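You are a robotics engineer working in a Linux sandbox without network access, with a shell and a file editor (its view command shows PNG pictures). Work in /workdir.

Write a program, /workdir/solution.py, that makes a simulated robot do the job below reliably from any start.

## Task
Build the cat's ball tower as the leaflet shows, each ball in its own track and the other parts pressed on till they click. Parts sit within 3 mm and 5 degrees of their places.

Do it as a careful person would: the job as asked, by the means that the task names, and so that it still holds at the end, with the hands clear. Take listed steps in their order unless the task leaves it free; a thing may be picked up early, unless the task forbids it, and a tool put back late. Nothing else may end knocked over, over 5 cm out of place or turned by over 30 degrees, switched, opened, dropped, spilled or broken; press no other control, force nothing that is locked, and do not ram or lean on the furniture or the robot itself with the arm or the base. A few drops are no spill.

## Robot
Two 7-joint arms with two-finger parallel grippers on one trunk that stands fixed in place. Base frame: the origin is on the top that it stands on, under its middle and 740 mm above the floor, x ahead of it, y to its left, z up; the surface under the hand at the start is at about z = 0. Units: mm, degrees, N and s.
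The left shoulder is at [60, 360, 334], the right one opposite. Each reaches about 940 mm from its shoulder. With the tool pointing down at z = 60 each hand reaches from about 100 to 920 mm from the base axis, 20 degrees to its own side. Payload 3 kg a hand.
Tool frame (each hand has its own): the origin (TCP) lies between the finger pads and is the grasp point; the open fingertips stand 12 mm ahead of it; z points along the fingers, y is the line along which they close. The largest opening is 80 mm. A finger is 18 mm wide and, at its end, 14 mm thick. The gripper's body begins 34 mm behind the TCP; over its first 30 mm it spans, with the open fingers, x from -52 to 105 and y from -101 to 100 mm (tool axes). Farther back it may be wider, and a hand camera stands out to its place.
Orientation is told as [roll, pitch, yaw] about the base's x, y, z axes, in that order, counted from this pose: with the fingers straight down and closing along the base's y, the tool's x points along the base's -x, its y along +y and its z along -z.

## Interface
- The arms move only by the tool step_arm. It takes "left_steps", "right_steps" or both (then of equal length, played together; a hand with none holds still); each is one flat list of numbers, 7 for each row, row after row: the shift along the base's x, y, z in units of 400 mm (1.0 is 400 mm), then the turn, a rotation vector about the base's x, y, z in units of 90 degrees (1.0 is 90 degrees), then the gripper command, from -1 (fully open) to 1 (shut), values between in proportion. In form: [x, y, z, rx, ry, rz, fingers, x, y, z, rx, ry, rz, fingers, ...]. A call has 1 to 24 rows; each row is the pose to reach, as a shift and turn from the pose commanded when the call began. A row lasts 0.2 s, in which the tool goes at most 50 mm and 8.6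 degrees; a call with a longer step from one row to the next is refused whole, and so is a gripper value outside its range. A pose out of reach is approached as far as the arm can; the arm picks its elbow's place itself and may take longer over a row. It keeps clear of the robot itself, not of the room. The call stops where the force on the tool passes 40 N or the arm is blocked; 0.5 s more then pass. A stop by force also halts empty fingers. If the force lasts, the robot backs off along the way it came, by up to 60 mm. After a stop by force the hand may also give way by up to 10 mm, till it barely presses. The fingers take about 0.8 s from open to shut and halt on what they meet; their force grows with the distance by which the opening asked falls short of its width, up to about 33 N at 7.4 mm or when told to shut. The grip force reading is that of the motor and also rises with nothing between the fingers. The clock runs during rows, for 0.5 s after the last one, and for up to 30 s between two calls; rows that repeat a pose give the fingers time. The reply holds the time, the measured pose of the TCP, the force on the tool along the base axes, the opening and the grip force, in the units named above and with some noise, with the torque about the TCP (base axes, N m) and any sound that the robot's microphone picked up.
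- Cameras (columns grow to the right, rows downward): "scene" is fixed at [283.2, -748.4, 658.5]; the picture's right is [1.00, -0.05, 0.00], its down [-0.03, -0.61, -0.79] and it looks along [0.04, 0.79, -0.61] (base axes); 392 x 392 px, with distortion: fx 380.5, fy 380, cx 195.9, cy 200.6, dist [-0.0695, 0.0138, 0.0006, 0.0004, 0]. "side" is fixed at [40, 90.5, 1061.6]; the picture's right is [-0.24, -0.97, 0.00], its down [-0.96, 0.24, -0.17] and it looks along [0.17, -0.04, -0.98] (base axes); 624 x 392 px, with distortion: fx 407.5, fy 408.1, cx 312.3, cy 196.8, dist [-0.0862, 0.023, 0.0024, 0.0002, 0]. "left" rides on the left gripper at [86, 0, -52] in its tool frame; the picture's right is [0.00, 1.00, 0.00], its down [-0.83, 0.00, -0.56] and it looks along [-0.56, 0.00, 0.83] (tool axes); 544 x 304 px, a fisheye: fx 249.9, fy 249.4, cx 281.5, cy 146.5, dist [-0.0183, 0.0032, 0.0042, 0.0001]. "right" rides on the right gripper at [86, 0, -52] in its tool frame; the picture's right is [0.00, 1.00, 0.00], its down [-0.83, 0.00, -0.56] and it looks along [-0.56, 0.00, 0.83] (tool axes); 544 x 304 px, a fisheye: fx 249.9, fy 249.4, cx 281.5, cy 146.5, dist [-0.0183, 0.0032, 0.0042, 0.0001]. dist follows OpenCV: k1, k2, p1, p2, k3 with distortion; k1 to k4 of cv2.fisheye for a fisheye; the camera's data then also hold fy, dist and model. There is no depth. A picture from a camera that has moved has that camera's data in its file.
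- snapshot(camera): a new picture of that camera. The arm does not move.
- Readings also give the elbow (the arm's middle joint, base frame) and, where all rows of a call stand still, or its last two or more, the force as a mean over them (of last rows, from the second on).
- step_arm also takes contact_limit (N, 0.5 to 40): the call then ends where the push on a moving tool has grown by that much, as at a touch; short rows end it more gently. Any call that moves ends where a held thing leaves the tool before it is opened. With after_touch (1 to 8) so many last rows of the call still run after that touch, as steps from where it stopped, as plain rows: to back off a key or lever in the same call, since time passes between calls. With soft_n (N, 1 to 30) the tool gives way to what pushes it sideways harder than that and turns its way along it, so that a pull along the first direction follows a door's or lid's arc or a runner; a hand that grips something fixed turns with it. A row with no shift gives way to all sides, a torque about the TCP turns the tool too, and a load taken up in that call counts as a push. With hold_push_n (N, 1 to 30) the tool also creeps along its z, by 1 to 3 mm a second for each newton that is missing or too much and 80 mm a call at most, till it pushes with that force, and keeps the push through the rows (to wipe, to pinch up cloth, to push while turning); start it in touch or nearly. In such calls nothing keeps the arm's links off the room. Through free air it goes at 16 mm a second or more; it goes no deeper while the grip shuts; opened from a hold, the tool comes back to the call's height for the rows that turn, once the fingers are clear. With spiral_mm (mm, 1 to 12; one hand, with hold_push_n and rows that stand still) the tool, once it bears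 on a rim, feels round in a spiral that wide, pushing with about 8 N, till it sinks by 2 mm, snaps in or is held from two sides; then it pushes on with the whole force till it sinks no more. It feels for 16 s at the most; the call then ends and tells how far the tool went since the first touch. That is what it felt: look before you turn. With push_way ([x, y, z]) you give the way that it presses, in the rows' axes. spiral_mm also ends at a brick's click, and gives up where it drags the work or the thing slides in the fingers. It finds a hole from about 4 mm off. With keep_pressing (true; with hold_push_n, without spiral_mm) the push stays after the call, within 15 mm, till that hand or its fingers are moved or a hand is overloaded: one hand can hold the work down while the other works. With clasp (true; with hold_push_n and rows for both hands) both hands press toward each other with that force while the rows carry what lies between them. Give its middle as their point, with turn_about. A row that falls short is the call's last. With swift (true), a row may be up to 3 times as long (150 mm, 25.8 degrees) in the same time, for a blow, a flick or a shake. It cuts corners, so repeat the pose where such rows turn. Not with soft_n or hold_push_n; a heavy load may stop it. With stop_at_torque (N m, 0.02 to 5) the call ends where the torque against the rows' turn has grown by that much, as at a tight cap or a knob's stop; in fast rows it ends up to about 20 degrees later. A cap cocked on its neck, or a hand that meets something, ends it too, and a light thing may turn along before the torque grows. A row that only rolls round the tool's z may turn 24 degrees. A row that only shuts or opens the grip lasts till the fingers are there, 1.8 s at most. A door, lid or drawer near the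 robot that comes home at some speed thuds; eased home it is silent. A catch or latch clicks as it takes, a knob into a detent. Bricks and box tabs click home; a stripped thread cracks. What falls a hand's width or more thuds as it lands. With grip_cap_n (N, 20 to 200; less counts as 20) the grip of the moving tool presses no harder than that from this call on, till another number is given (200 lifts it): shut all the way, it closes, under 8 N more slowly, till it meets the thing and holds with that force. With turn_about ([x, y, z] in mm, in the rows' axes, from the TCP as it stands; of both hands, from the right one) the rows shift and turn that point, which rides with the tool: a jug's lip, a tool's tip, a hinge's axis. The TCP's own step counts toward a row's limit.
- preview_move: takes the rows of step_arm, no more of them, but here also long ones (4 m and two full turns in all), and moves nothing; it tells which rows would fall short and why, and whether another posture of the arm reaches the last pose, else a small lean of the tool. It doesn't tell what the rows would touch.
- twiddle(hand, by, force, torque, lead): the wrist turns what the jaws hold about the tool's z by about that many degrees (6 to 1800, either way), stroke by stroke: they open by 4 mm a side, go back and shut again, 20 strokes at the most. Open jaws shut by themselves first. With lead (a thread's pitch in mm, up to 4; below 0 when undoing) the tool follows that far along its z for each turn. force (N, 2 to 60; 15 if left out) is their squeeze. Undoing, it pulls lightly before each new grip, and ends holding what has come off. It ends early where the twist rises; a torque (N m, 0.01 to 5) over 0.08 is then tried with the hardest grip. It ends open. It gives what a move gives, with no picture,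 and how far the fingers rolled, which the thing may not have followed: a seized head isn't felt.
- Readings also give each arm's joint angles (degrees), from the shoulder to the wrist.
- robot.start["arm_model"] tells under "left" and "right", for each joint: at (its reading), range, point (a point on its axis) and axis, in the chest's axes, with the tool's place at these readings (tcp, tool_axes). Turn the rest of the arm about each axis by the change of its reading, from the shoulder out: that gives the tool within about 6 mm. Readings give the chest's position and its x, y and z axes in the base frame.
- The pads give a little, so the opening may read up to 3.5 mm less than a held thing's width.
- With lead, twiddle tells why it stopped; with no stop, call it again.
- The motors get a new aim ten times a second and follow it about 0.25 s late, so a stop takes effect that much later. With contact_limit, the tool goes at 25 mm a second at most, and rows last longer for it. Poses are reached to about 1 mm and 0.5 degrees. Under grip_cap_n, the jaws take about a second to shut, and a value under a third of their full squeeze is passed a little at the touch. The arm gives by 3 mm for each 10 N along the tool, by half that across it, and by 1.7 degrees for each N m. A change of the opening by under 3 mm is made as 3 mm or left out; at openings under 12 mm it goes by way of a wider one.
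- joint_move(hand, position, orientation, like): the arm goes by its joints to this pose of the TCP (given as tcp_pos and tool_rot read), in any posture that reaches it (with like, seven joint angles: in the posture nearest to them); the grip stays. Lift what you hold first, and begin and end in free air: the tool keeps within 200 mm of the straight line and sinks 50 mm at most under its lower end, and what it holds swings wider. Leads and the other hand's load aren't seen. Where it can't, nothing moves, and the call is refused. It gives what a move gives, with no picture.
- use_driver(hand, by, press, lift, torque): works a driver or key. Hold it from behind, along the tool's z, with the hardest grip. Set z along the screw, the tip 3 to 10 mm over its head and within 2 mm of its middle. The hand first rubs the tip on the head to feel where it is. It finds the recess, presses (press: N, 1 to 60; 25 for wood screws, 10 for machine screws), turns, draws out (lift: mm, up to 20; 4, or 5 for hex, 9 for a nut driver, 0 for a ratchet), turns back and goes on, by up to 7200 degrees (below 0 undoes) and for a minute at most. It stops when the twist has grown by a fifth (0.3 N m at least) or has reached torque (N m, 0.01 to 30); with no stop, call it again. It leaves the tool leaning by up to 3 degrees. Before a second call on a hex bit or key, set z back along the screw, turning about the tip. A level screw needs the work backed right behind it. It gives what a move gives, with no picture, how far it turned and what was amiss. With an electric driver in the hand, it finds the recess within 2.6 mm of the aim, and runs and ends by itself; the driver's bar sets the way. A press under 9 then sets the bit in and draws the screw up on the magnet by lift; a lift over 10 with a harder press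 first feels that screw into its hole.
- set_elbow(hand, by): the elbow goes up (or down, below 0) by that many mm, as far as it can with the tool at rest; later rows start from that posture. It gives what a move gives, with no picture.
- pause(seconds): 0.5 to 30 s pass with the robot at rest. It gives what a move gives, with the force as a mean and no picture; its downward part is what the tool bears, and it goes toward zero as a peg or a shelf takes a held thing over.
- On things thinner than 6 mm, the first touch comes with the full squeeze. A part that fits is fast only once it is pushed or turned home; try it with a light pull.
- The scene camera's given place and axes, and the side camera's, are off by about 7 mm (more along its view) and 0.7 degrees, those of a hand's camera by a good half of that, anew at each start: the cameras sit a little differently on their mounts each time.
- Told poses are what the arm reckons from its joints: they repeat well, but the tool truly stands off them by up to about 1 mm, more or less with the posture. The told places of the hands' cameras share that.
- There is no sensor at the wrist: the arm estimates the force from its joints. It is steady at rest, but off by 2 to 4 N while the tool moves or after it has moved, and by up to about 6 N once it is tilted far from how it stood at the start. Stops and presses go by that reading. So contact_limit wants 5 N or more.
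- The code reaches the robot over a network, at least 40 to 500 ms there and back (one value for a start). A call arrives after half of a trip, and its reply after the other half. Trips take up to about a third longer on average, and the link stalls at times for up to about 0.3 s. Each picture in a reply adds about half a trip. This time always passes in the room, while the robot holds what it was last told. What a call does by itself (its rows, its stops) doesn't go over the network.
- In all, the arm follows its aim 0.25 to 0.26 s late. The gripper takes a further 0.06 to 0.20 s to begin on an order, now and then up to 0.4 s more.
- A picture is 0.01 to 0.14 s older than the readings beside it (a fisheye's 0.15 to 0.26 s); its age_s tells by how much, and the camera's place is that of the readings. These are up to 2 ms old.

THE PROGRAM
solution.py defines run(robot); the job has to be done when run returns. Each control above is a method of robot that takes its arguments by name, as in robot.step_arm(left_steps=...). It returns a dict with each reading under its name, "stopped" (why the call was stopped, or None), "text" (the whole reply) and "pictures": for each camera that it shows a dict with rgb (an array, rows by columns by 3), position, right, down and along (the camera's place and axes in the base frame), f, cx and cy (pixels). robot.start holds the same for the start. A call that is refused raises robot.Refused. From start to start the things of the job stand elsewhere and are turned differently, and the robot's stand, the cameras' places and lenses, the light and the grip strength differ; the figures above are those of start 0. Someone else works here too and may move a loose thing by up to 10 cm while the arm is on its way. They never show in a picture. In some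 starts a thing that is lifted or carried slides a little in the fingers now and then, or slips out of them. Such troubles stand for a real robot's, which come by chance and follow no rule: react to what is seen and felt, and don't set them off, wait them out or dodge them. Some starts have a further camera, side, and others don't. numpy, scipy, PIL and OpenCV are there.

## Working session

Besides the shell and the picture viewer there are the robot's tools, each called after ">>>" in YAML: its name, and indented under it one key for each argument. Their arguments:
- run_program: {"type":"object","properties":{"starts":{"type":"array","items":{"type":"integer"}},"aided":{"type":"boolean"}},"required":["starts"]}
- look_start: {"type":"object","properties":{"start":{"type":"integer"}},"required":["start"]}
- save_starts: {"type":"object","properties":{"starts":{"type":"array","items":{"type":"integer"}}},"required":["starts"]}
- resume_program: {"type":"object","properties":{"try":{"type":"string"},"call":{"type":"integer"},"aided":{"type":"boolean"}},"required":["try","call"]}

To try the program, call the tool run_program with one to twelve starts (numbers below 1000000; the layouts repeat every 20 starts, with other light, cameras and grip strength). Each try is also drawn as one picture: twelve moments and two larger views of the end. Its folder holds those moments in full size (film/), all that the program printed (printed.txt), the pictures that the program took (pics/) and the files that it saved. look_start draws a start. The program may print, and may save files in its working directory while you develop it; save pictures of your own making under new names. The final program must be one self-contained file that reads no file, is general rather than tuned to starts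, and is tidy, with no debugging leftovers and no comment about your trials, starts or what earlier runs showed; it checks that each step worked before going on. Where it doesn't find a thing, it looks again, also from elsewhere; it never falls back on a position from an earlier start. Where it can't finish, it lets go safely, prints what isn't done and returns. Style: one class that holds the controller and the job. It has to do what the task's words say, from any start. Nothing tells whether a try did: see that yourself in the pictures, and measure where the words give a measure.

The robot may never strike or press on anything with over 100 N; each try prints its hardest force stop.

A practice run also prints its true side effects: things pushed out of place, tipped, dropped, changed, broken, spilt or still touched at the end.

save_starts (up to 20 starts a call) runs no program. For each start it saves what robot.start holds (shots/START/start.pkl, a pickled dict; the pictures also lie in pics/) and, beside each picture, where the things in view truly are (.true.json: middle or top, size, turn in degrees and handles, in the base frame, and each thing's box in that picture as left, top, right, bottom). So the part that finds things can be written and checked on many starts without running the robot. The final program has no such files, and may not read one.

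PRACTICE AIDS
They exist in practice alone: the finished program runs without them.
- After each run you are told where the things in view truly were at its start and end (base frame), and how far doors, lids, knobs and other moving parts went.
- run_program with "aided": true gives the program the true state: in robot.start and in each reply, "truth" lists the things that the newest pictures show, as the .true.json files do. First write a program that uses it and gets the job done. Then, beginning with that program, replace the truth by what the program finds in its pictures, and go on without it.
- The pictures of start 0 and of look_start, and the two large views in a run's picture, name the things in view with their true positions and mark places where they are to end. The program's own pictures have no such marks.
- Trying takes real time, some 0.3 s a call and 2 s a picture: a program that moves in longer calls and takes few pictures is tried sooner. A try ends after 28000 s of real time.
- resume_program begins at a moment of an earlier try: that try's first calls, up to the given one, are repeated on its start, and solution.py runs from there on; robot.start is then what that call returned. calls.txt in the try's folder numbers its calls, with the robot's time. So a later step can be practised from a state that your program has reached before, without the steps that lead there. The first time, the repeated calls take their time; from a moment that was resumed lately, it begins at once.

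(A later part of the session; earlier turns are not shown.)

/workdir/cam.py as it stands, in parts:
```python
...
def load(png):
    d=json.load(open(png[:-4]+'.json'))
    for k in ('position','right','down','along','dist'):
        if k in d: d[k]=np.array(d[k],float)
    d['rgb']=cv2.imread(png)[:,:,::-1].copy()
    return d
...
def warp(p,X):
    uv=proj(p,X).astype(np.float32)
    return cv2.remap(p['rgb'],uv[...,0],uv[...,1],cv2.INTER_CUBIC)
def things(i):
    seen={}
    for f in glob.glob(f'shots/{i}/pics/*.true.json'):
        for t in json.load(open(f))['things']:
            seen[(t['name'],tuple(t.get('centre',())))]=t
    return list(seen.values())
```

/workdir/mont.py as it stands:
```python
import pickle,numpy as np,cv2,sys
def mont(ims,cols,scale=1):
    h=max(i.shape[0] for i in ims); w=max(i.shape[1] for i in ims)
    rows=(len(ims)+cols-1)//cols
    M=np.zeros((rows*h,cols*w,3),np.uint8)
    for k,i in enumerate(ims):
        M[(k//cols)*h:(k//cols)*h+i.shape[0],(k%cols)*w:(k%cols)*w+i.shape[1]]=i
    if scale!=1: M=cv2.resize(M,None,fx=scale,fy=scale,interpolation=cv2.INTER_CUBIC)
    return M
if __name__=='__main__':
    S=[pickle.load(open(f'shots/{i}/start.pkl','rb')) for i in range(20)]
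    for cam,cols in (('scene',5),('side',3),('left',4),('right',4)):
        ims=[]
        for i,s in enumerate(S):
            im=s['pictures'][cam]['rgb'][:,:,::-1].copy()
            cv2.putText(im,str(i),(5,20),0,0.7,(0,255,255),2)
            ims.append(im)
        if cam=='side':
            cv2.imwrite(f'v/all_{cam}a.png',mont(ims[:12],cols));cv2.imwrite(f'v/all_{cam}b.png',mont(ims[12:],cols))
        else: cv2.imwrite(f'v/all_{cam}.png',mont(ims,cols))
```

```bash
cd /workdir; python3 - <<'E'
from cam import *
from mont import mont
fs=[f for f in sorted(glob.glob('runs/017_start4/pics/*.png')) if '/000_' not in f]
P=[load(f) for f in fs]; s=3
ims=[]
for p in P[:2]:
    U,V=np.meshgrid(np.arange(-130,130,1/s),np.arange(190,-30,-1/s))
    X=np.stack([400+U,130+0*U,400+V],-1)
    im=warp(p,X)[:,:,::-1].copy()
    for z in range(-20,190,20):
        y=int((190-z)*s); cv2.line(im,(0,y),(im.shape[1],y),(0,255,255) if z==0 else (90,140,140),1); cv2.putText(im,str(z),(2,y-2),0,0.4,(0,255,255),1)
    for x in range(-120,130,20):
        xx=int((x+130)*s); cv2.line(im,(xx,0),(xx,im.shape[0]),(0,255,255) if x==0 else (90,140,140),1); cv2.putText(im,str(x),(xx+2,12),0,0.4,(0,255,255),1)
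    ims.append(im)
for p in P[2:]:
    Y,X=np.meshgrid(np.arange(780,-780,-2.)*0.75+(p['position'][1])*0.5,np.arange(750,-50,-1.5))
    ims.append(warp(p,np.stack([X,Y,0*X],-1))[:,:,::-1].copy())
cv2.imwrite('v/a.png',mont(ims,2))
E
```

```text
(no output)
```

View /workdir/v/a.png

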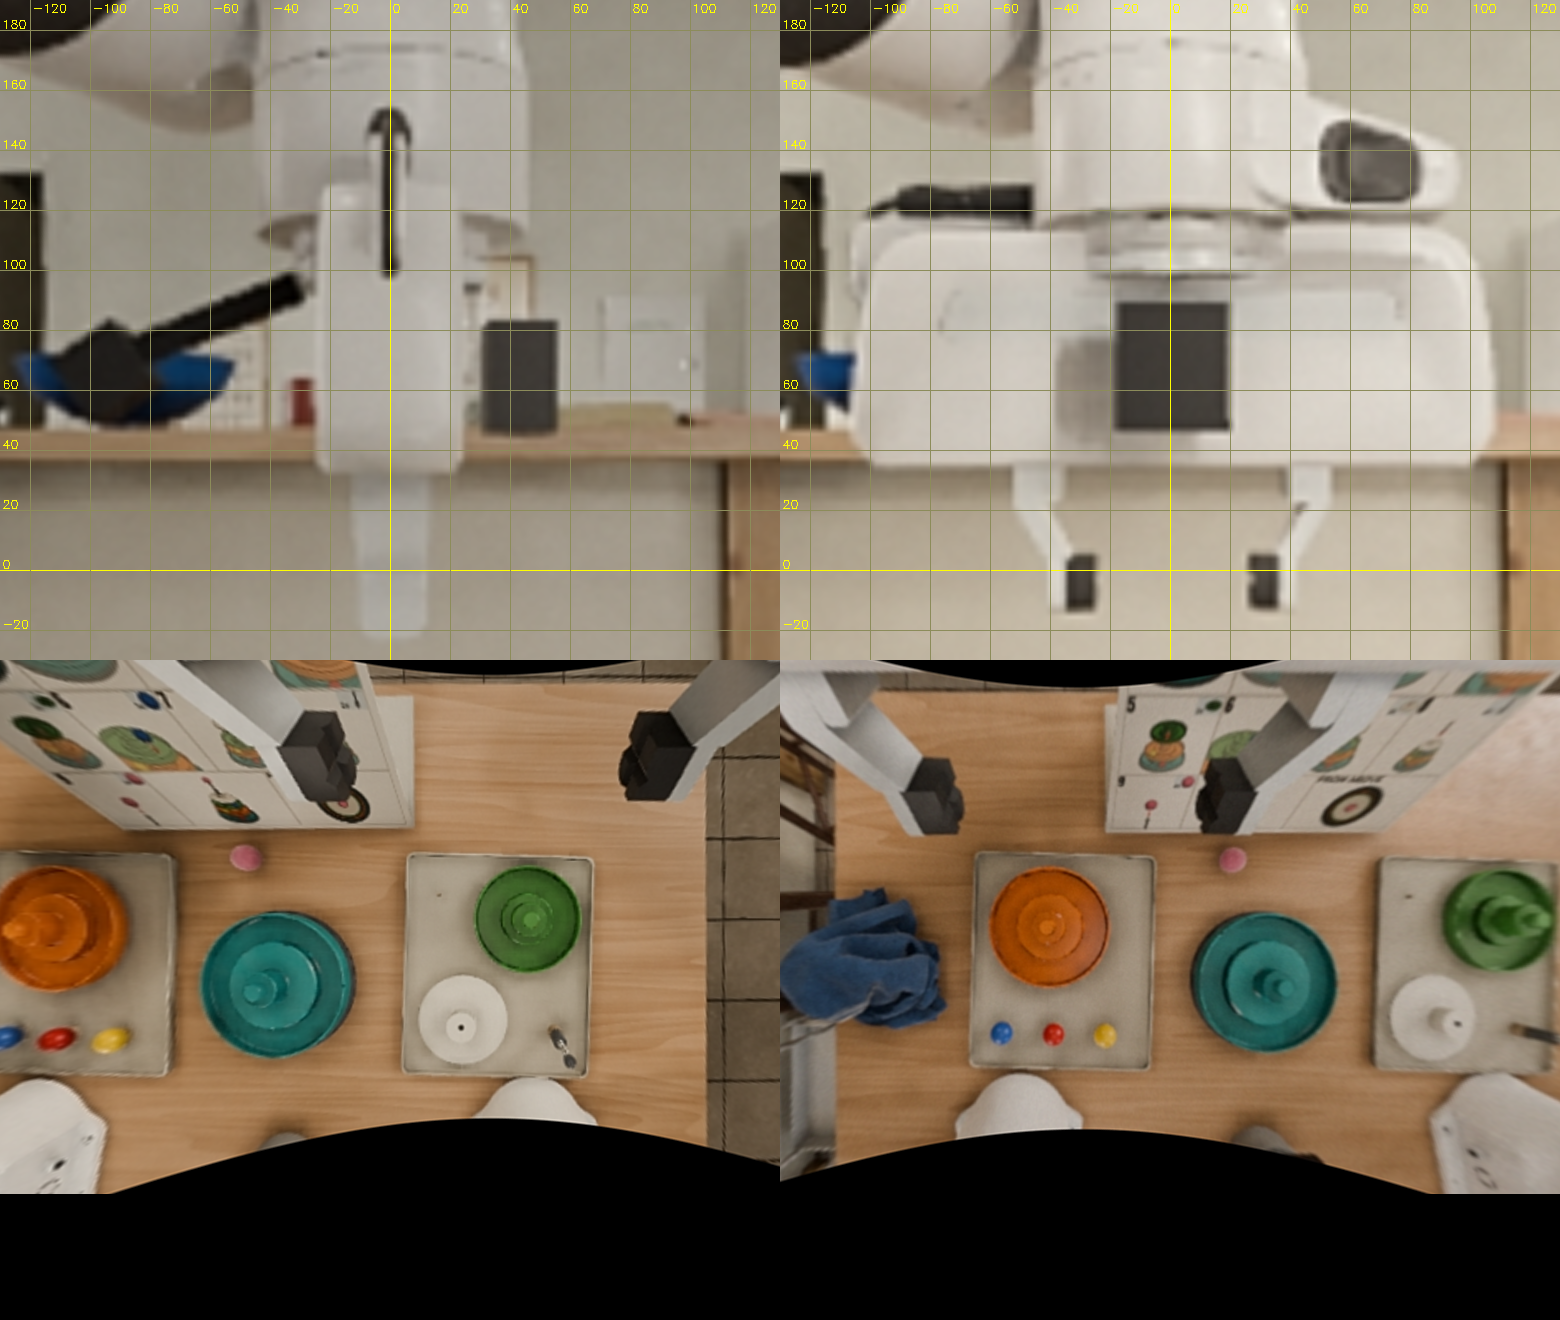

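```bash
cd /workdir && ls && cat base.py && cat cam.py && cat mont.py && cat pv.py && ls runs
```

```text
base.py
cam.py
exp1.py
exp10.py
exp2.py
exp3.py
exp4.py
exp5.py
exp6.py
exp7.py
exp8.py
exp9.py
fitdev.py
mont.py
pics
prof.py
pv.py
runs
shots
show.py
solution.py
start0
v
import numpy as np, cv2
from scipy.spatial.transform import Rotation as Rot
R0=np.diag([-1.,1.,-1.])
def rpy(r,p,y): return Rot.from_euler('xyz',[r,p,y],degrees=True).as_matrix()@R0
class B:
    def __init__(s,robot):
        s.r=robot; s.last=robot.start; s.grip={'left':-1.,'right':-1.}; s.n=0
    def pose(s,h):
        return np.array(s.last[h+'_tcp_pos'],float), rpy(*s.last[h+'_tool_rot'])
    def call(s,name,**k):
        o=getattr(s.r,name)(**k)
        if 'left_tcp_pos' in o or 'right_tcp_pos' in o: s.last={**s.last,**o}
        return o
    def move(s,h,p=None,R=None,g=None,v=40.,w=7.5,hold=0,**k):
        while True:
            p0,Ra=s.pose(h)
            d=np.zeros(3) if p is None else np.array(p,float)-p0
            rv=np.zeros(3) if R is None else Rot.from_matrix(R@Ra.T).as_rotvec(degrees=True)
            if g is not None: s.grip[h]=g
            n=max(1,int(np.ceil(max(np.linalg.norm(d)/v,np.linalg.norm(rv)/w))))
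            m=min(n,24-hold)
            rows=[]
            for i in list(range(1,m+1))+[m]*hold:
                rows+=list(d*i/n/400)+list(rv*i/n/90)+[s.grip[h]]
            o=s.call('step_arm',**{h+'_steps':[float(x) for x in rows]},**k)
            if o['stopped']: print('STOP',o['stopped'])
            if m==n or o['stopped']: return o
    def snap(s,c,name=None):
        o=s.call('snapshot',camera=c)
        return o['pictures'][c]
    def st(s,h,tag=''):
        l=s.last
        print(tag,'t',l['t'],h,l[h+'_tcp_pos'],l[h+'_tool_rot'],'F',l[h+'_force'],'T',l[h+'_ft_torque'],'w',l[h+'_grip_width'],l[h+'_finger_force'],'J',l[h+'_joint angles'])
    def truth(s,name,o=None):
        t=(o or s.r.start)['truth']
        if isinstance(t,dict): t=t['things']
        return [x for x in t if x['name']==name]
    def rel(s,h,rows,g=None,**k):
        if g is not None: s.grip[h]=g
        out=[]
        for d in rows: out+=[d[0]/400,d[1]/400,d[2]/400,0,0,0,s.grip[h]]
        o=s.call('step_arm',**{h+'_steps':[float(x) for x in out]},**k)
        s.extra(o)
        return o
    def extra(s,o):
        ex=[l for l in o['text'].split('\n') if not l.startswith(('left_','right_','chest','t:','left joints','right joints'))]
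        if ex: print('   >>',ex)
    def goto(s,h,p,R=None,**k):
        s.move(h,p,R,**k); s.move(h,p,R)
    def tr(s,name,cam='scene'):
        o=s.call('snapshot',camera=cam)
        for t in s.truth(name,o): print('   truth',t['name'],t['centre'],'tilt',t['tilt'],t['foot_top_z'])
        return s.truth(name,o)
def G(w): return 1-w/40.
def prev(b,h,path):
    p0,Ra=b.pose(h); rows=[]
    for p,R in path:
        rows+=list((np.array(p,float)-p0)/400)+list(Rot.from_matrix(R@Ra.T).as_rotvec(degrees=True)/90)+[b.grip[h]]
    o=b.r.preview_move(**{h+'_steps':[float(x) for x in rows]})
    return o
import numpy as np, cv2, json, pickle, glob
def load(png):
    d=json.load(open(png[:-4]+'.json'))
    for k in ('position','right','down','along','dist'):
        if k in d: d[k]=np.array(d[k],float)
    d['rgb']=cv2.imread(png)[:,:,::-1].copy()
    return d
def proj(p,X):
    X=np.asarray(X,float)
    Rm=np.stack([p['right'],p['down'],p['along']])
    c=(X-p['position'])@Rm.T
    k=p.get('dist',np.zeros(5))
    if p.get('model')=='fisheye':
        r=np.hypot(c[...,0],c[...,1]); th=np.arctan2(r,c[...,2]); t2=th*th
        td=th*(1+t2*(k[0]+t2*(k[1]+t2*(k[2]+t2*k[3]))))
        s=td/np.maximum(r,1e-9); x=c[...,0]*s; y=c[...,1]*s
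    else:
        a=c[...,0]/c[...,2]; b=c[...,1]/c[...,2]; r2=a*a+b*b
        g=1+r2*(k[0]+r2*(k[1]+r2*k[4]))
        x=a*g+2*k[2]*a*b+k[3]*(r2+2*a*a); y=b*g+k[2]*(r2+2*b*b)+2*k[3]*a*b
    return np.stack([p['cx']+p['f']*x,p['cy']+p.get('fy',p['f'])*y],-1)
def warp(p,X):
    uv=proj(p,X).astype(np.float32)
    return cv2.remap(p['rgb'],uv[...,0],uv[...,1],cv2.INTER_CUBIC)
def things(i):
    seen={}
    for f in glob.glob(f'shots/{i}/pics/*.true.json'):
        for t in json.load(open(f))['things']:
            seen[(t['name'],tuple(t.get('centre',())))]=t
    return list(seen.values())
import pickle,numpy as np,cv2,sys
def mont(ims,cols,scale=1):
    h=max(i.shape[0] for i in ims); w=max(i.shape[1] for i in ims)
    rows=(len(ims)+cols-1)//cols
    M=np.zeros((rows*h,cols*w,3),np.uint8)
    for k,i in enumerate(ims):
        M[(k//cols)*h:(k//cols)*h+i.shape[0],(k%cols)*w:(k%cols)*w+i.shape[1]]=i
    if scale!=1: M=cv2.resize(M,None,fx=scale,fy=scale,interpolation=cv2.INTER_CUBIC)
    return M
if __name__=='__main__':
    S=[pickle.load(open(f'shots/{i}/start.pkl','rb')) for i in range(20)]
    for cam,cols in (('scene',5),('side',3),('left',4),('right',4)):
        ims=[]
        for i,s in enumerate(S):
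            im=s['pictures'][cam]['rgb'][:,:,::-1].copy()
            cv2.putText(im,str(i),(5,20),0,0.7,(0,255,255),2)
            ims.append(im)
        if cam=='side':
            cv2.imwrite(f'v/all_{cam}a.png',mont(ims[:12],cols));cv2.imwrite(f'v/all_{cam}b.png',mont(ims[12:],cols))
        else: cv2.imwrite(f'v/all_{cam}.png',mont(ims,cols))
from mont import *
import glob,sys
# usage: pv.py run out idxs cols scale
run,out=sys.argv[1:3]
fs=sorted(glob.glob(f'runs/{run}*/pics/*.png'))
fs=[f for f in fs if '/000_' not in f]
sel=eval(sys.argv[3]) if len(sys.argv)>3 and sys.argv[3] else range(len(fs))
cols=int(sys.argv[4]) if len(sys.argv)>4 else 3
sc=float(sys.argv[5]) if len(sys.argv)>5 else 1
ims=[]
for i in sel:
    f=fs[i]; im=cv2.imread(f)
    if 'left' in f or 'right' in f: im=cv2.rotate(im,cv2.ROTATE_180)
    cv2.putText(im,f'{i} '+f.split('/')[-1][:-4],(5,15),0,0.45,(0,255,255),1); ims.append(im)
cv2.imwrite(f'v/{out}.png',mont(ims,cols,sc)); print(len(fs))
002_start0
003_start7
004_start7
005_start4
006_start7
007_start7
008_start7
009_start7
010_start7
011_start7
012_start7
013_start7
014_start7
015_start7
016_start7
017_start4
```

```bash
cd /workdir && cat fitdev.py && cat exp10.py && ls runs/003*/pics | head -80 && nproc && python3 -c "import cv2,scipy,numpy;print(cv2.__version__,scipy.__version__,numpy.__version__)"
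```

```text
from cam import *
from mont import mont
from scipy.optimize import least_squares
from scipy.spatial.transform import Rotation as Rot
from scipy.ndimage import map_coordinates, gaussian_filter1d
fs=[f for f in sorted(glob.glob('runs/003_start7/pics/*.png')) if '/000_' not in f]
P=[load(f) for f in fs]
for p,f in zip(P,fs): p['hand']='left' if 'left' in f else 'right'
def adj(p,d):
    Rm=np.stack([p['right'],p['down'],p['along']],1)
    q=dict(p); q['position']=p['position']+Rm@d[:3]
    R2=Rm@Rot.from_rotvec(d[3:6],degrees=True).as_matrix()
    q['right'],q['down'],q['along']=R2.T
    return q
def circ(c,r,z,a): return np.stack([c[0]+r*np.cos(a),c[1]+r*np.sin(a),0*a+z],-1)
def draw(p,c,cs,s=4,box=None):
    im=cv2.resize(p['rgb'][:,:,::-1],None,fx=s,fy=s,interpolation=cv2.INTER_CUBIC)
    al=[]
    for r,z in cs:
        uv=(proj(p,circ(c,r,z,np.linspace(0,2*np.pi,int(20+r),endpoint=False)))+0.5)*s-0.5; al.append(uv)
        for u in uv: cv2.circle(im,(int(round(u[0])),int(round(u[1]))),1,(255,0,255),-1)
    al=np.concatenate(al); x0,y0=np.maximum(al.min(0)-30,0).astype(int); x1,y1=(al.max(0)+30).astype(int)
    return cv2.rotate(im[y0:y1,x0:x1],cv2.ROTATE_180)
def tri(views,uvs):
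    f=lambda X:np.concatenate([proj(P[i],X)-uv for i,uv in zip(views,uvs)])
    return least_squares(f,[300,0,0]).x
if __name__=='__main__':
    cs=[(104,30),(100,30),(60,26),(22,54),(22,26),(10,68),(104,0),(100,12)]
    cv2.imwrite('v/a.png',mont([draw(P[i],(370,10),cs,3) for i in (0,1,2)]+[draw(P[4],(466,-361),[(76,22),(72,22),(36,18),(22,46),(22,18),(10,60),(76,4)],4)],2))
def run(robot):
    b=B(robot)
    b.move('right',[480,-250,400]); b.move('left',[480,250,400])
    b.goto('left',[400,130,400],rpy(0,0,0)); b.st('left')
    b.goto('right',[400,-150,480],rpy(0,-55,90)); b.snap('right')
    b.goto('left',[400,130,400],rpy(0,0,-90),g=G(50)); b.snap('right')
    b.move('right',[420,-300,380],rpy(0,34,0)); b.snap('right')
    b.move('left',[400,270,380],rpy(0,34,0),g=-1); b.snap('left')
000_left.json
000_left.png
000_right.json
000_right.png
000_scene.json
000_scene.png
000_side.json
000_side.png
005_right.json
005_right.png
007_right.json
007_right.png
009_right.json
009_right.png
013_right.json
013_right.png
016_right.json
016_right.png
018_right.json
018_right.png
021_right.json
021_right.png
024_right.json
024_right.png
026_right.json
026_right.png
032_left.json
032_left.png
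034_left.json
034_left.png
036_left.json
036_left.png
2
4.12.0 1.16.1 2.3.5
```

```bash
cd /workdir && python3 pv.py 003 a "range(12)" 3 0.9 && python3 pv.py 017 b "range(4)" 2 1.2; cat runs/003_start7/pics/005_right.json; ls runs/003_start7
```

```text
12
4
{"position": [369.8, 9.6, 295.9], "right": [0.0064, 1.0, -0.0013], "down": [1.0, -0.0064, 0.0008], "along": [0.0008, -0.0013, -1.0], "f": 249.9, "cx": 281.5, "cy": 146.5, "fy": 249.4, "dist": [-0.0183, 0.0032, 0.0042, 0.0001], "model": "fisheye", "age_s": 0.224}calls.txt
film
film.png
pics
printed.txt
solution.py
```

View /workdir/v/a.png

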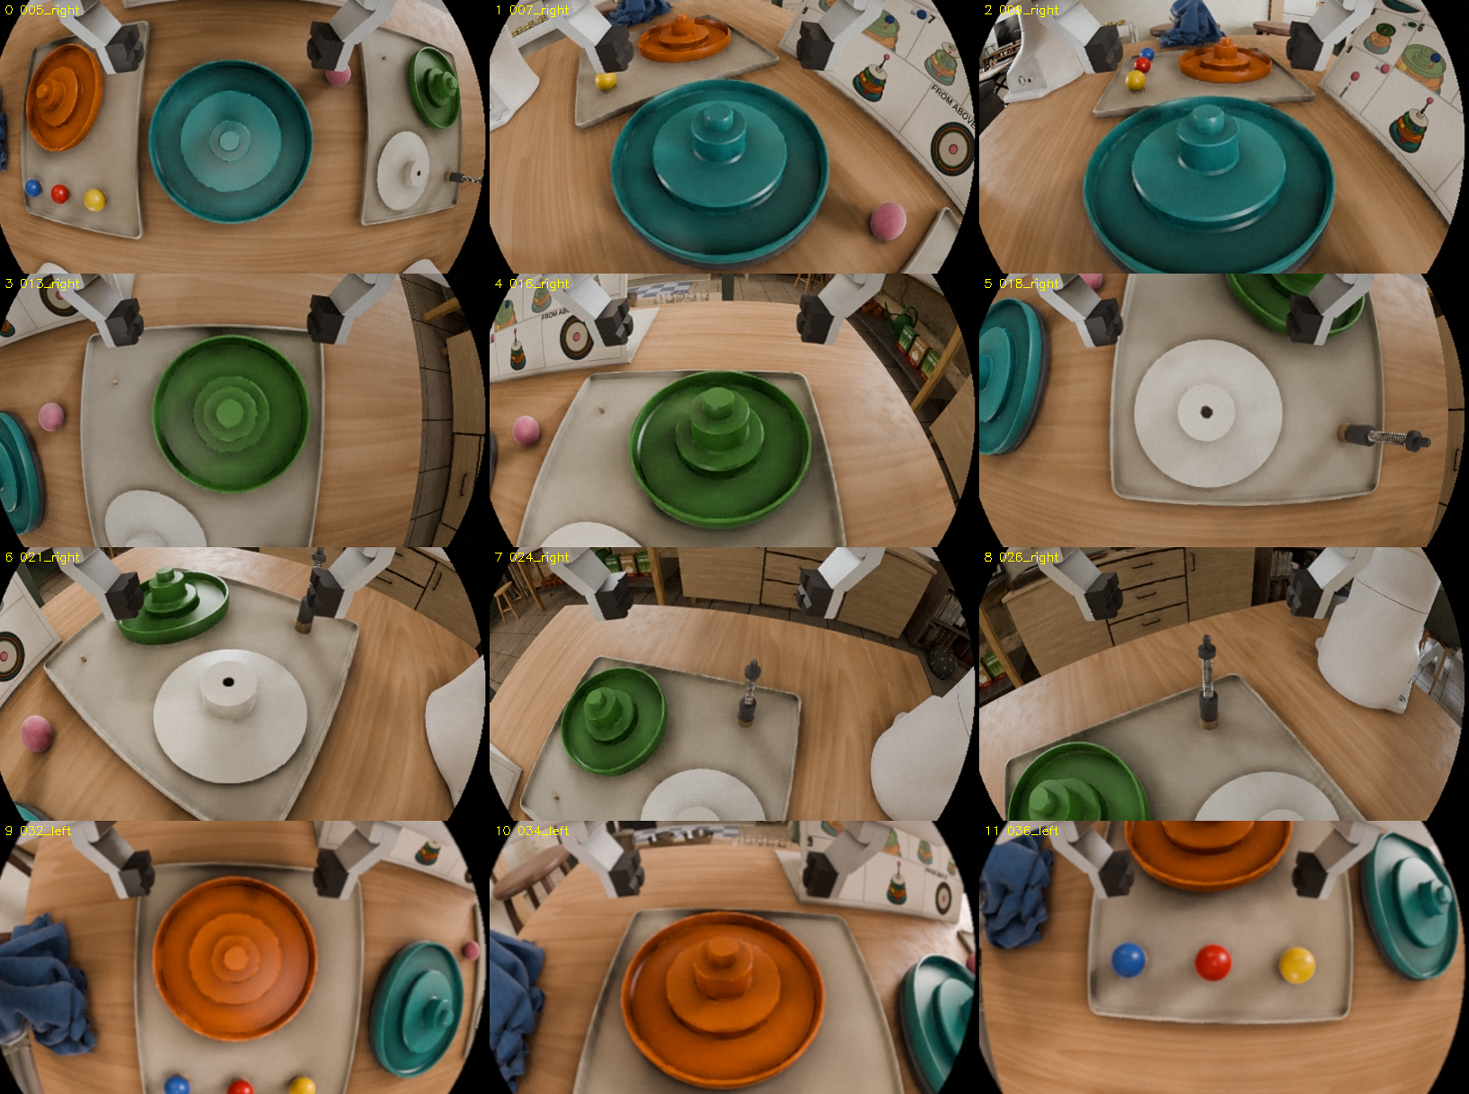

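View /workdir/v/b.png

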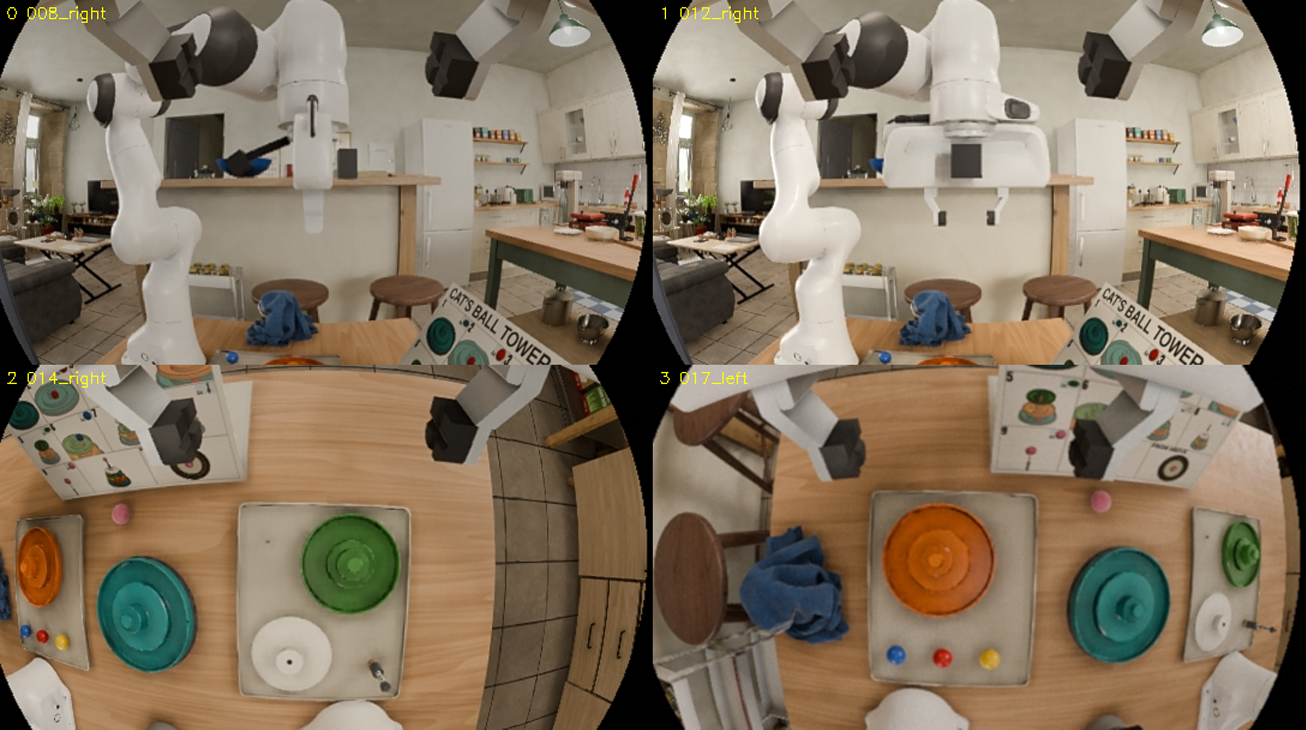

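```bash
cd /workdir && python3 -c "
from cam import *
for i in range(20):
    T=things(i); d={}
    for t in T: d.setdefault(t['name'],[]).append(t)
    f=lambda n:(d[n][0]['centre'][:2] if n in d else None)
    l=d['cat tower leaflet'][0]; s=d.get('blue t-shirt',[None])[0]
    print(i,'base',f('cat tower base'),'pom',d['felt pompom'][0]['centre'],'leaf',l['centre'],l['size'],l['yaw'],'shirt',s and (s['centre'],s['size'],s['yaw']),'blue',max([b['centre'][:2] for b in d['track ball']],key=lambda c:c[1]),'tray',d['first cat tower tray'][0]['yaw'],d['second cat tower tray'][0]['yaw'], set(d)-{'cat tower base','track ball','middle ball track','upper ball track','tower roof','spring stalk','felt pompom','cat tower leaflet','first cat tower tray','second cat tower tray','blue t-shirt'})
import pickle
s=pickle.load(open('shots/0/start.pkl','rb')); print(s.keys()); print(s['arm_model']['left'])
"
```

```text
Traceback (most recent call last):
  File "<string>", line 8, in <module>
    print(i,'base',f('cat tower base'),'pom',d['felt pompom'][0]['centre'],'leaf',l['centre'],l['size'],l['yaw'],'shirt',s and (s['centre'],s['size'],s['yaw']),'blue',max([b['centre'][:2] for b in d['track ball']],key=lambda c:c[1]),'tray',d['first cat tower tray'][0]['yaw'],d['second cat tower tray'][0]['yaw'], set(d)-{'cat tower base','track ball','middle ball track','upper ball track','tower roof','spring stalk','felt pompom','cat tower leaflet','first cat tower tray','second cat tower tray','blue t-shirt'})
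                                                                                                                                            ~^^^^^^^^
KeyError: 'size'
```

```bash
cd /workdir && python3 -c "
from mont import *
S=[pickle.load(open(f'shots/{i}/start.pkl','rb')) for i in range(20)]
cv2.imwrite('v/a.png',mont([cv2.rotate(s['pictures']['right']['rgb'][:,:,::-1],cv2.ROTATE_180) for s in S],4,0.6))
for s in S: print(s['left_tcp_pos'],s['right_tcp_pos'],s['right_tool_rot'],s['pictures']['right']['f'],s['pictures']['right']['rgb'].shape,s['chest position'])
"
```

```text
[554.0, 350.8, 267.6] [589.1, -153.5, 269.4] [0.2, 0.1, -0.2] 249.9 (304, 544, 3) [-0.0, 0.1, 334.1]
[517.0, 215.8, 311.6] [597.1, -206.4, 303.4] [0.0, 0.0, 0.0] 249.9 (304, 544, 3) [0.1, -0.1, 334.0]
[519.8, 153.0, 303.0] [518.0, -258.3, 315.1] [0.0, 0.0, 0.0] 249.9 (304, 544, 3) [-0.1, 0.0, 333.9]
[557.5, 47.3, 314.9] [496.5, -308.3, 332.0] [0.0, 0.1, 0.0] 249.9 (304, 544, 3) [-0.0, 0.1, 334.1]
[460.8, 337.4, 290.3] [528.2, -116.5, 354.0] [0.0, 0.0, 0.0] 249.9 (304, 544, 3) [0.0, 0.1, 334.1]
[595.6, 183.3, 259.0] [524.6, -287.1, 331.3] [0.0, -0.1, -0.1] 249.9 (304, 544, 3) [-0.0, -0.0, 334.0]
[629.9, 264.3, 328.9] [521.1, -249.3, 298.5] [0.0, 0.0, 0.0] 249.9 (304, 544, 3) [-0.0, -0.1, 333.8]
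[511.1, 229.0, 252.9] [487.9, -194.2, 251.6] [0.0, 0.0, 0.0] 249.9 (304, 544, 3) [-0.1, -0.1, 333.9]
[603.6, 262.8, 276.3] [555.1, -213.5, 279.5] [0.0, 0.0, 0.0] 249.9 (304, 544, 3) [-0.1, -0.1, 333.8]
[508.5, 230.6, 333.3] [533.4, -131.8, 308.0] [0.0, 0.0, 0.1] 249.9 (304, 544, 3) [-0.2, -0.0, 333.9]
[519.6, 208.7, 296.5] [562.4, -276.8, 313.6] [0.0, 0.0, 0.0] 249.9 (304, 544, 3) [0.1, 0.0, 334.0]
[457.9, 289.5, 309.0] [623.9, -246.1, 285.8] [0.0, 0.0, 0.0] 249.9 (304, 544, 3) [-0.3, -0.0, 334.0]
[504.6, 160.7, 349.0] [510.4, -230.9, 298.1] [0.0, 0.0, 0.0] 249.9 (304, 544, 3) [0.2, -0.1, 333.8]
[507.2, 307.6, 302.6] [581.3, -145.8, 316.4] [0.3, 0.1, -0.3] 249.9 (304, 544, 3) [0.1, 0.0, 334.0]
[555.1, 72.6, 262.6] [559.4, -414.9, 330.3] [0.0, 0.0, 0.0] 249.9 (304, 544, 3) [0.1, 0.1, 333.8]
[629.0, 216.9, 333.8] [587.1, -192.3, 268.9] [0.0, 0.0, 0.1] 249.9 (304, 544, 3) [0.0, -0.0, 333.8]
[455.8, 255.5, 332.2] [542.4, -181.7, 329.0] [0.0, 0.1, 0.1] 249.9 (304, 544, 3) [0.0, 0.0, 334.1]
[562.2, 262.2, 352.0] [566.4, -238.4, 318.5] [0.0, 0.0, 0.0] 249.9 (304, 544, 3) [0.1, 0.1, 334.2]
[592.7, 213.4, 277.0] [535.9, -288.8, 332.2] [-0.1, 0.0, 0.0] 249.9 (304, 544, 3) [-0.0, 0.0, 333.9]
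[622.6, 148.1, 317.9] [564.0, -280.2, 271.7] [0.0, 0.0, 0.0] 249.9 (304, 544, 3) [0.0, 0.1, 334.0]
```

View /workdir/v/a.png

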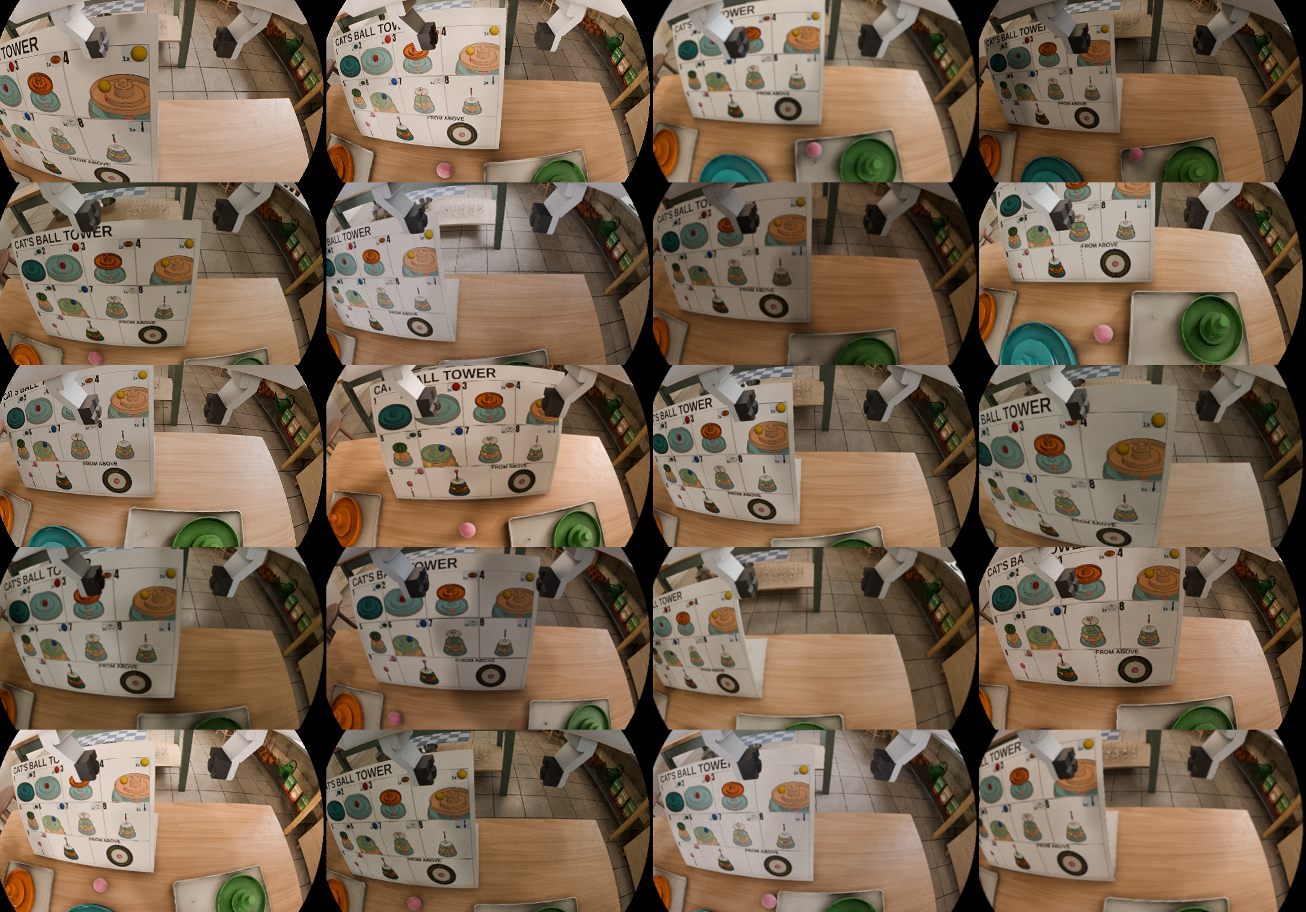

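```bash
cd /workdir && python3 -c "
from cam import *
for i in range(20):
    T=things(i); d={}
    for t in T: d.setdefault(t['name'],[]).append(t)
    f=lambda n:(d[n][0]['centre'][:2] if n in d else None)
    l=d['cat tower leaflet'][0]; s=d.get('blue t-shirt',[None])[0]
    if i==0: print(l,s)
    print(i,'base',f('cat tower base'),'pom',d['felt pompom'][0]['centre'],'leaf',l['centre'],l.get('yaw'),'shirt',s and (s['centre'],s.get('size')),'blue',max([b['centre'][:2] for b in d['track ball']],key=lambda c:c[1]),d['first cat tower tray'][0]['yaw'],d['second cat tower tray'][0]['yaw'], set(d)-{'cat tower base','track ball','middle ball track','upper ball track','tower roof','spring stalk','felt pompom','cat tower leaflet','first cat tower tray','second cat tower tray','blue t-shirt'} or '')
import pickle
s=pickle.load(open('shots/0/start.pkl','rb')); print(s['arm_model']['left'])
"
```

```text
{'name': 'cat tower leaflet', 'centre': [586.0, 60.0, 133.0], 'size': [420.0, 193.0, 265.0], 'yaw': -91.0, 'tilt': 0, 'foot_top_z': [0.0, 265.0], 'box': [7, 14, 237, 311]} {'name': 'blue t-shirt', 'centre': [299.0, 556.0, 39.0], 'corners': [[225.0, 612.0, 4.0], [236.0, 463.0, 15.0], [395.0, 529.0, 7.0], [388.0, 622.0, 28.0]], 'top_z': 137.0, 'own_corners': [[303.0, 478.0, 7.0], [272.0, 561.0, 2.0], [398.0, 575.0, 1.0], [227.0, 499.0, 3.0]], 'lies_open': 0.15, 'neck': [374.0, 616.0, 7.0], 'box': [373, -124, 545, 27]}
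0 base [239.0, 24.0] pom [409.0, -52.0, 17.0] leaf [586.0, 60.0, 133.0] -91.0 shirt ([299.0, 556.0, 39.0], None) blue [193.0, 397.0] -90.0 -88.0 
1 base [365.0, -33.0] pom [530.0, -114.0, 17.0] leaf [685.0, -30.0, 133.0] -91.0 shirt ([399.0, 505.0, 39.0], None) blue [301.0, 343.0] -95.0 -88.0 
2 base [392.0, -75.0] pom [518.0, -271.0, 21.0] leaf [688.0, -83.0, 133.0] -91.0 shirt ([399.0, 455.0, 39.0], None) blue [288.0, 307.0] -91.0 -86.0 
3 base [353.0, -83.0] pom [479.0, -304.0, 21.0] leaf [638.0, -49.0, 133.0] -90.0 shirt None blue [229.0, 286.0] -85.0 -84.0 Traceback (most recent call last):
  File "<string>", line 9, in <module>
    print(i,'base',f('cat tower base'),'pom',d['felt pompom'][0]['centre'],'leaf',l['centre'],l.get('yaw'),'shirt',s and (s['centre'],s.get('size')),'blue',max([b['centre'][:2] for b in d['track ball']],key=lambda c:c[1]),d['first cat tower tray'][0]['yaw'],d['second cat tower tray'][0]['yaw'], set(d)-{'cat tower base','track ball','middle ball track','upper ball track','tower roof','spring stalk','felt pompom','cat tower leaflet','first cat tower tray','second cat tower tray','blue t-shirt'} or '')
                                                                                                                                                                                                                                                                  ~^^^^^^^^^^^^^^^^^^^^^^^^^
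KeyError: 'second cat tower tray'
```

```bash
cd /workdir && python3 -c "
from cam import *
for i in range(20):
    T=things(i); d={}
    for t in T: d.setdefault(t['name'],[]).append(t)
    f=lambda n:([int(x) for x in d[n][0]['centre'][:2]] if n in d else None)
    l=d['cat tower leaflet'][0]; s=d.get('blue t-shirt',[None])[0]
    print(i,'base',f('cat tower base'),'pom',f('felt pompom'),'leaf',f('cat tower leaflet'),l.get('yaw'),'shirt',f('blue t-shirt'),s and min(c[1] for c in s['corners']),'blue',max([b['centre'][:2] for b in d.get('track ball',[])],key=lambda c:c[1],default=None),'or',f('middle ball track'), set(d)-{'cat tower base','track ball','middle ball track','upper ball track','tower roof','spring stalk','felt pompom','cat tower leaflet','first cat tower tray','second cat tower tray','blue t-shirt'} or '')
import pickle
s=pickle.load(open('shots/0/start.pkl','rb')); print(s['arm_model']['left'])
"
```

```text
0 base [239, 24] pom [409, -52] leaf [586, 60] -91.0 shirt [299, 556] 463.0 blue [193.0, 397.0] or [348, 332] 
1 base [365, -33] pom [530, -114] leaf [685, -30] -91.0 shirt [399, 505] 413.0 blue [301.0, 343.0] or [450, 265] 
2 base [392, -75] pom [518, -271] leaf [688, -83] -91.0 shirt [399, 455] 363.0 blue [288.0, 307.0] or [442, 239] 
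3 base [353, -83] pom [479, -304] leaf [638, -49] -90.0 shirt None None blue [229.0, 286.0] or [389, 234] 
4 base [273, 0] pom [452, 45] leaf [592, 21] -90.0 shirt [299, 556] 463.0 blue [200.0, 383.0] or [353, 313] 
5 base [272, -30] pom [272, -181] leaf [587, -8] -89.0 shirt None None blue [190.0, 337.0] or [344, 270] 
6 base [268, -45] pom [421, -233] leaf [635, -40] -90.0 shirt None None blue [252.0, 353.0] or [400, 274] 
7 base [370, 10] pom [463, -137] leaf [684, -27] -90.0 shirt [399, 555] 463.0 blue [290.0, 355.0] or [444, 287] 
8 base [393, 11] pom [432, -200] leaf [686, 0] -90.0 shirt [399, 555] 463.0 blue [301.0, 394.0] or [448, 312] 
9 base [326, 21] pom [488, -87] leaf [665, -86] -87.0 shirt None None blue [285.0, 380.0] or [443, 323] 
10 base [324, -37] pom [425, -220] leaf [635, -40] -90.0 shirt [349, 505] 413.0 blue [236.0, 355.0] or [391, 292] 
11 base [345, 14] pom [379, -209] leaf [635, -73] -91.0 shirt [349, 555] 463.0 blue [223.0, 379.0] or [382, 325] 
12 base [252, -35] pom [363, -228] leaf [595, -60] -90.0 shirt None None blue [207.0, 347.0] or [361, 279] 
13 base [315, -35] pom [498, 76] leaf [692, -37] -90.0 shirt [399, 505] 413.0 blue [287.0, 343.0] or [444, 282] 
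14 base [315, -90] pom [383, -249] leaf [636, -72] -87.0 shirt None None blue [230.0, 302.0] or [385, 236] 
15 base [376, -15] pom [431, -193] leaf [688, -67] -89.0 shirt None None blue [273.0, 345.0] or [434, 299] 
16 base [365, -30] pom [519, -37] leaf [672, 32] -94.0 shirt [399, 506] 413.0 blue [279.0, 345.0] or [434, 281] 
17 base [288, -42] pom [489, -65] leaf [634, -9] -88.0 shirt [349, 506] 413.0 blue [251.0, 337.0] or [405, 271] 
18 base [316, -16] pom [476, -183] leaf [635, -80] -91.0 shirt [349, 505] 413.0 blue [233.0, 328.0] or [388, 263] 
19 base [276, -32] pom [427, -243] leaf [642, -24] -89.0 shirt None None blue [255.0, 333.0] or [410, 269] 
{'at': [0.78, -4.49, 0.32, 134.04, 0.03, 50.42, 1.1], 'range': [[-164.0, 164.0], [-99.0, 99.0], [-164.0, 164.0], [6.0, 174.0], [-164.0, 164.0], [-33.0, 179.0], [-209.0, 119.0]], 'point': [[60.0, 360.0, 0.0], [60.0, 360.0, 0.0], [35.3, 360.3, 315.1], [117.5, 358.8, 321.5], [466.1, 352.2, 140.6], [466.1, 352.2, 140.6], [554.1, 350.5, 33.7]], 'axis': [[0.0, 0.0, -1.0], [0.0135, 0.9999, 0.0], [0.0783, -0.0011, -0.9969], [0.0191, 0.9998, 0.0004], [-0.771, 0.0145, 0.6367], [0.0188, 0.9998, 0.0001], [-0.0005, 0.0, 1.0]], 'slides': [False, False, False, False, False, False, False], 'tcp': [554.2, 350.5, -66.3], 'tool_axes': [[-1.0, -0.0004, -0.0005], [-0.0004, 1.0, 0.0], [0.0005, 0.0, -1.0]]}
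```

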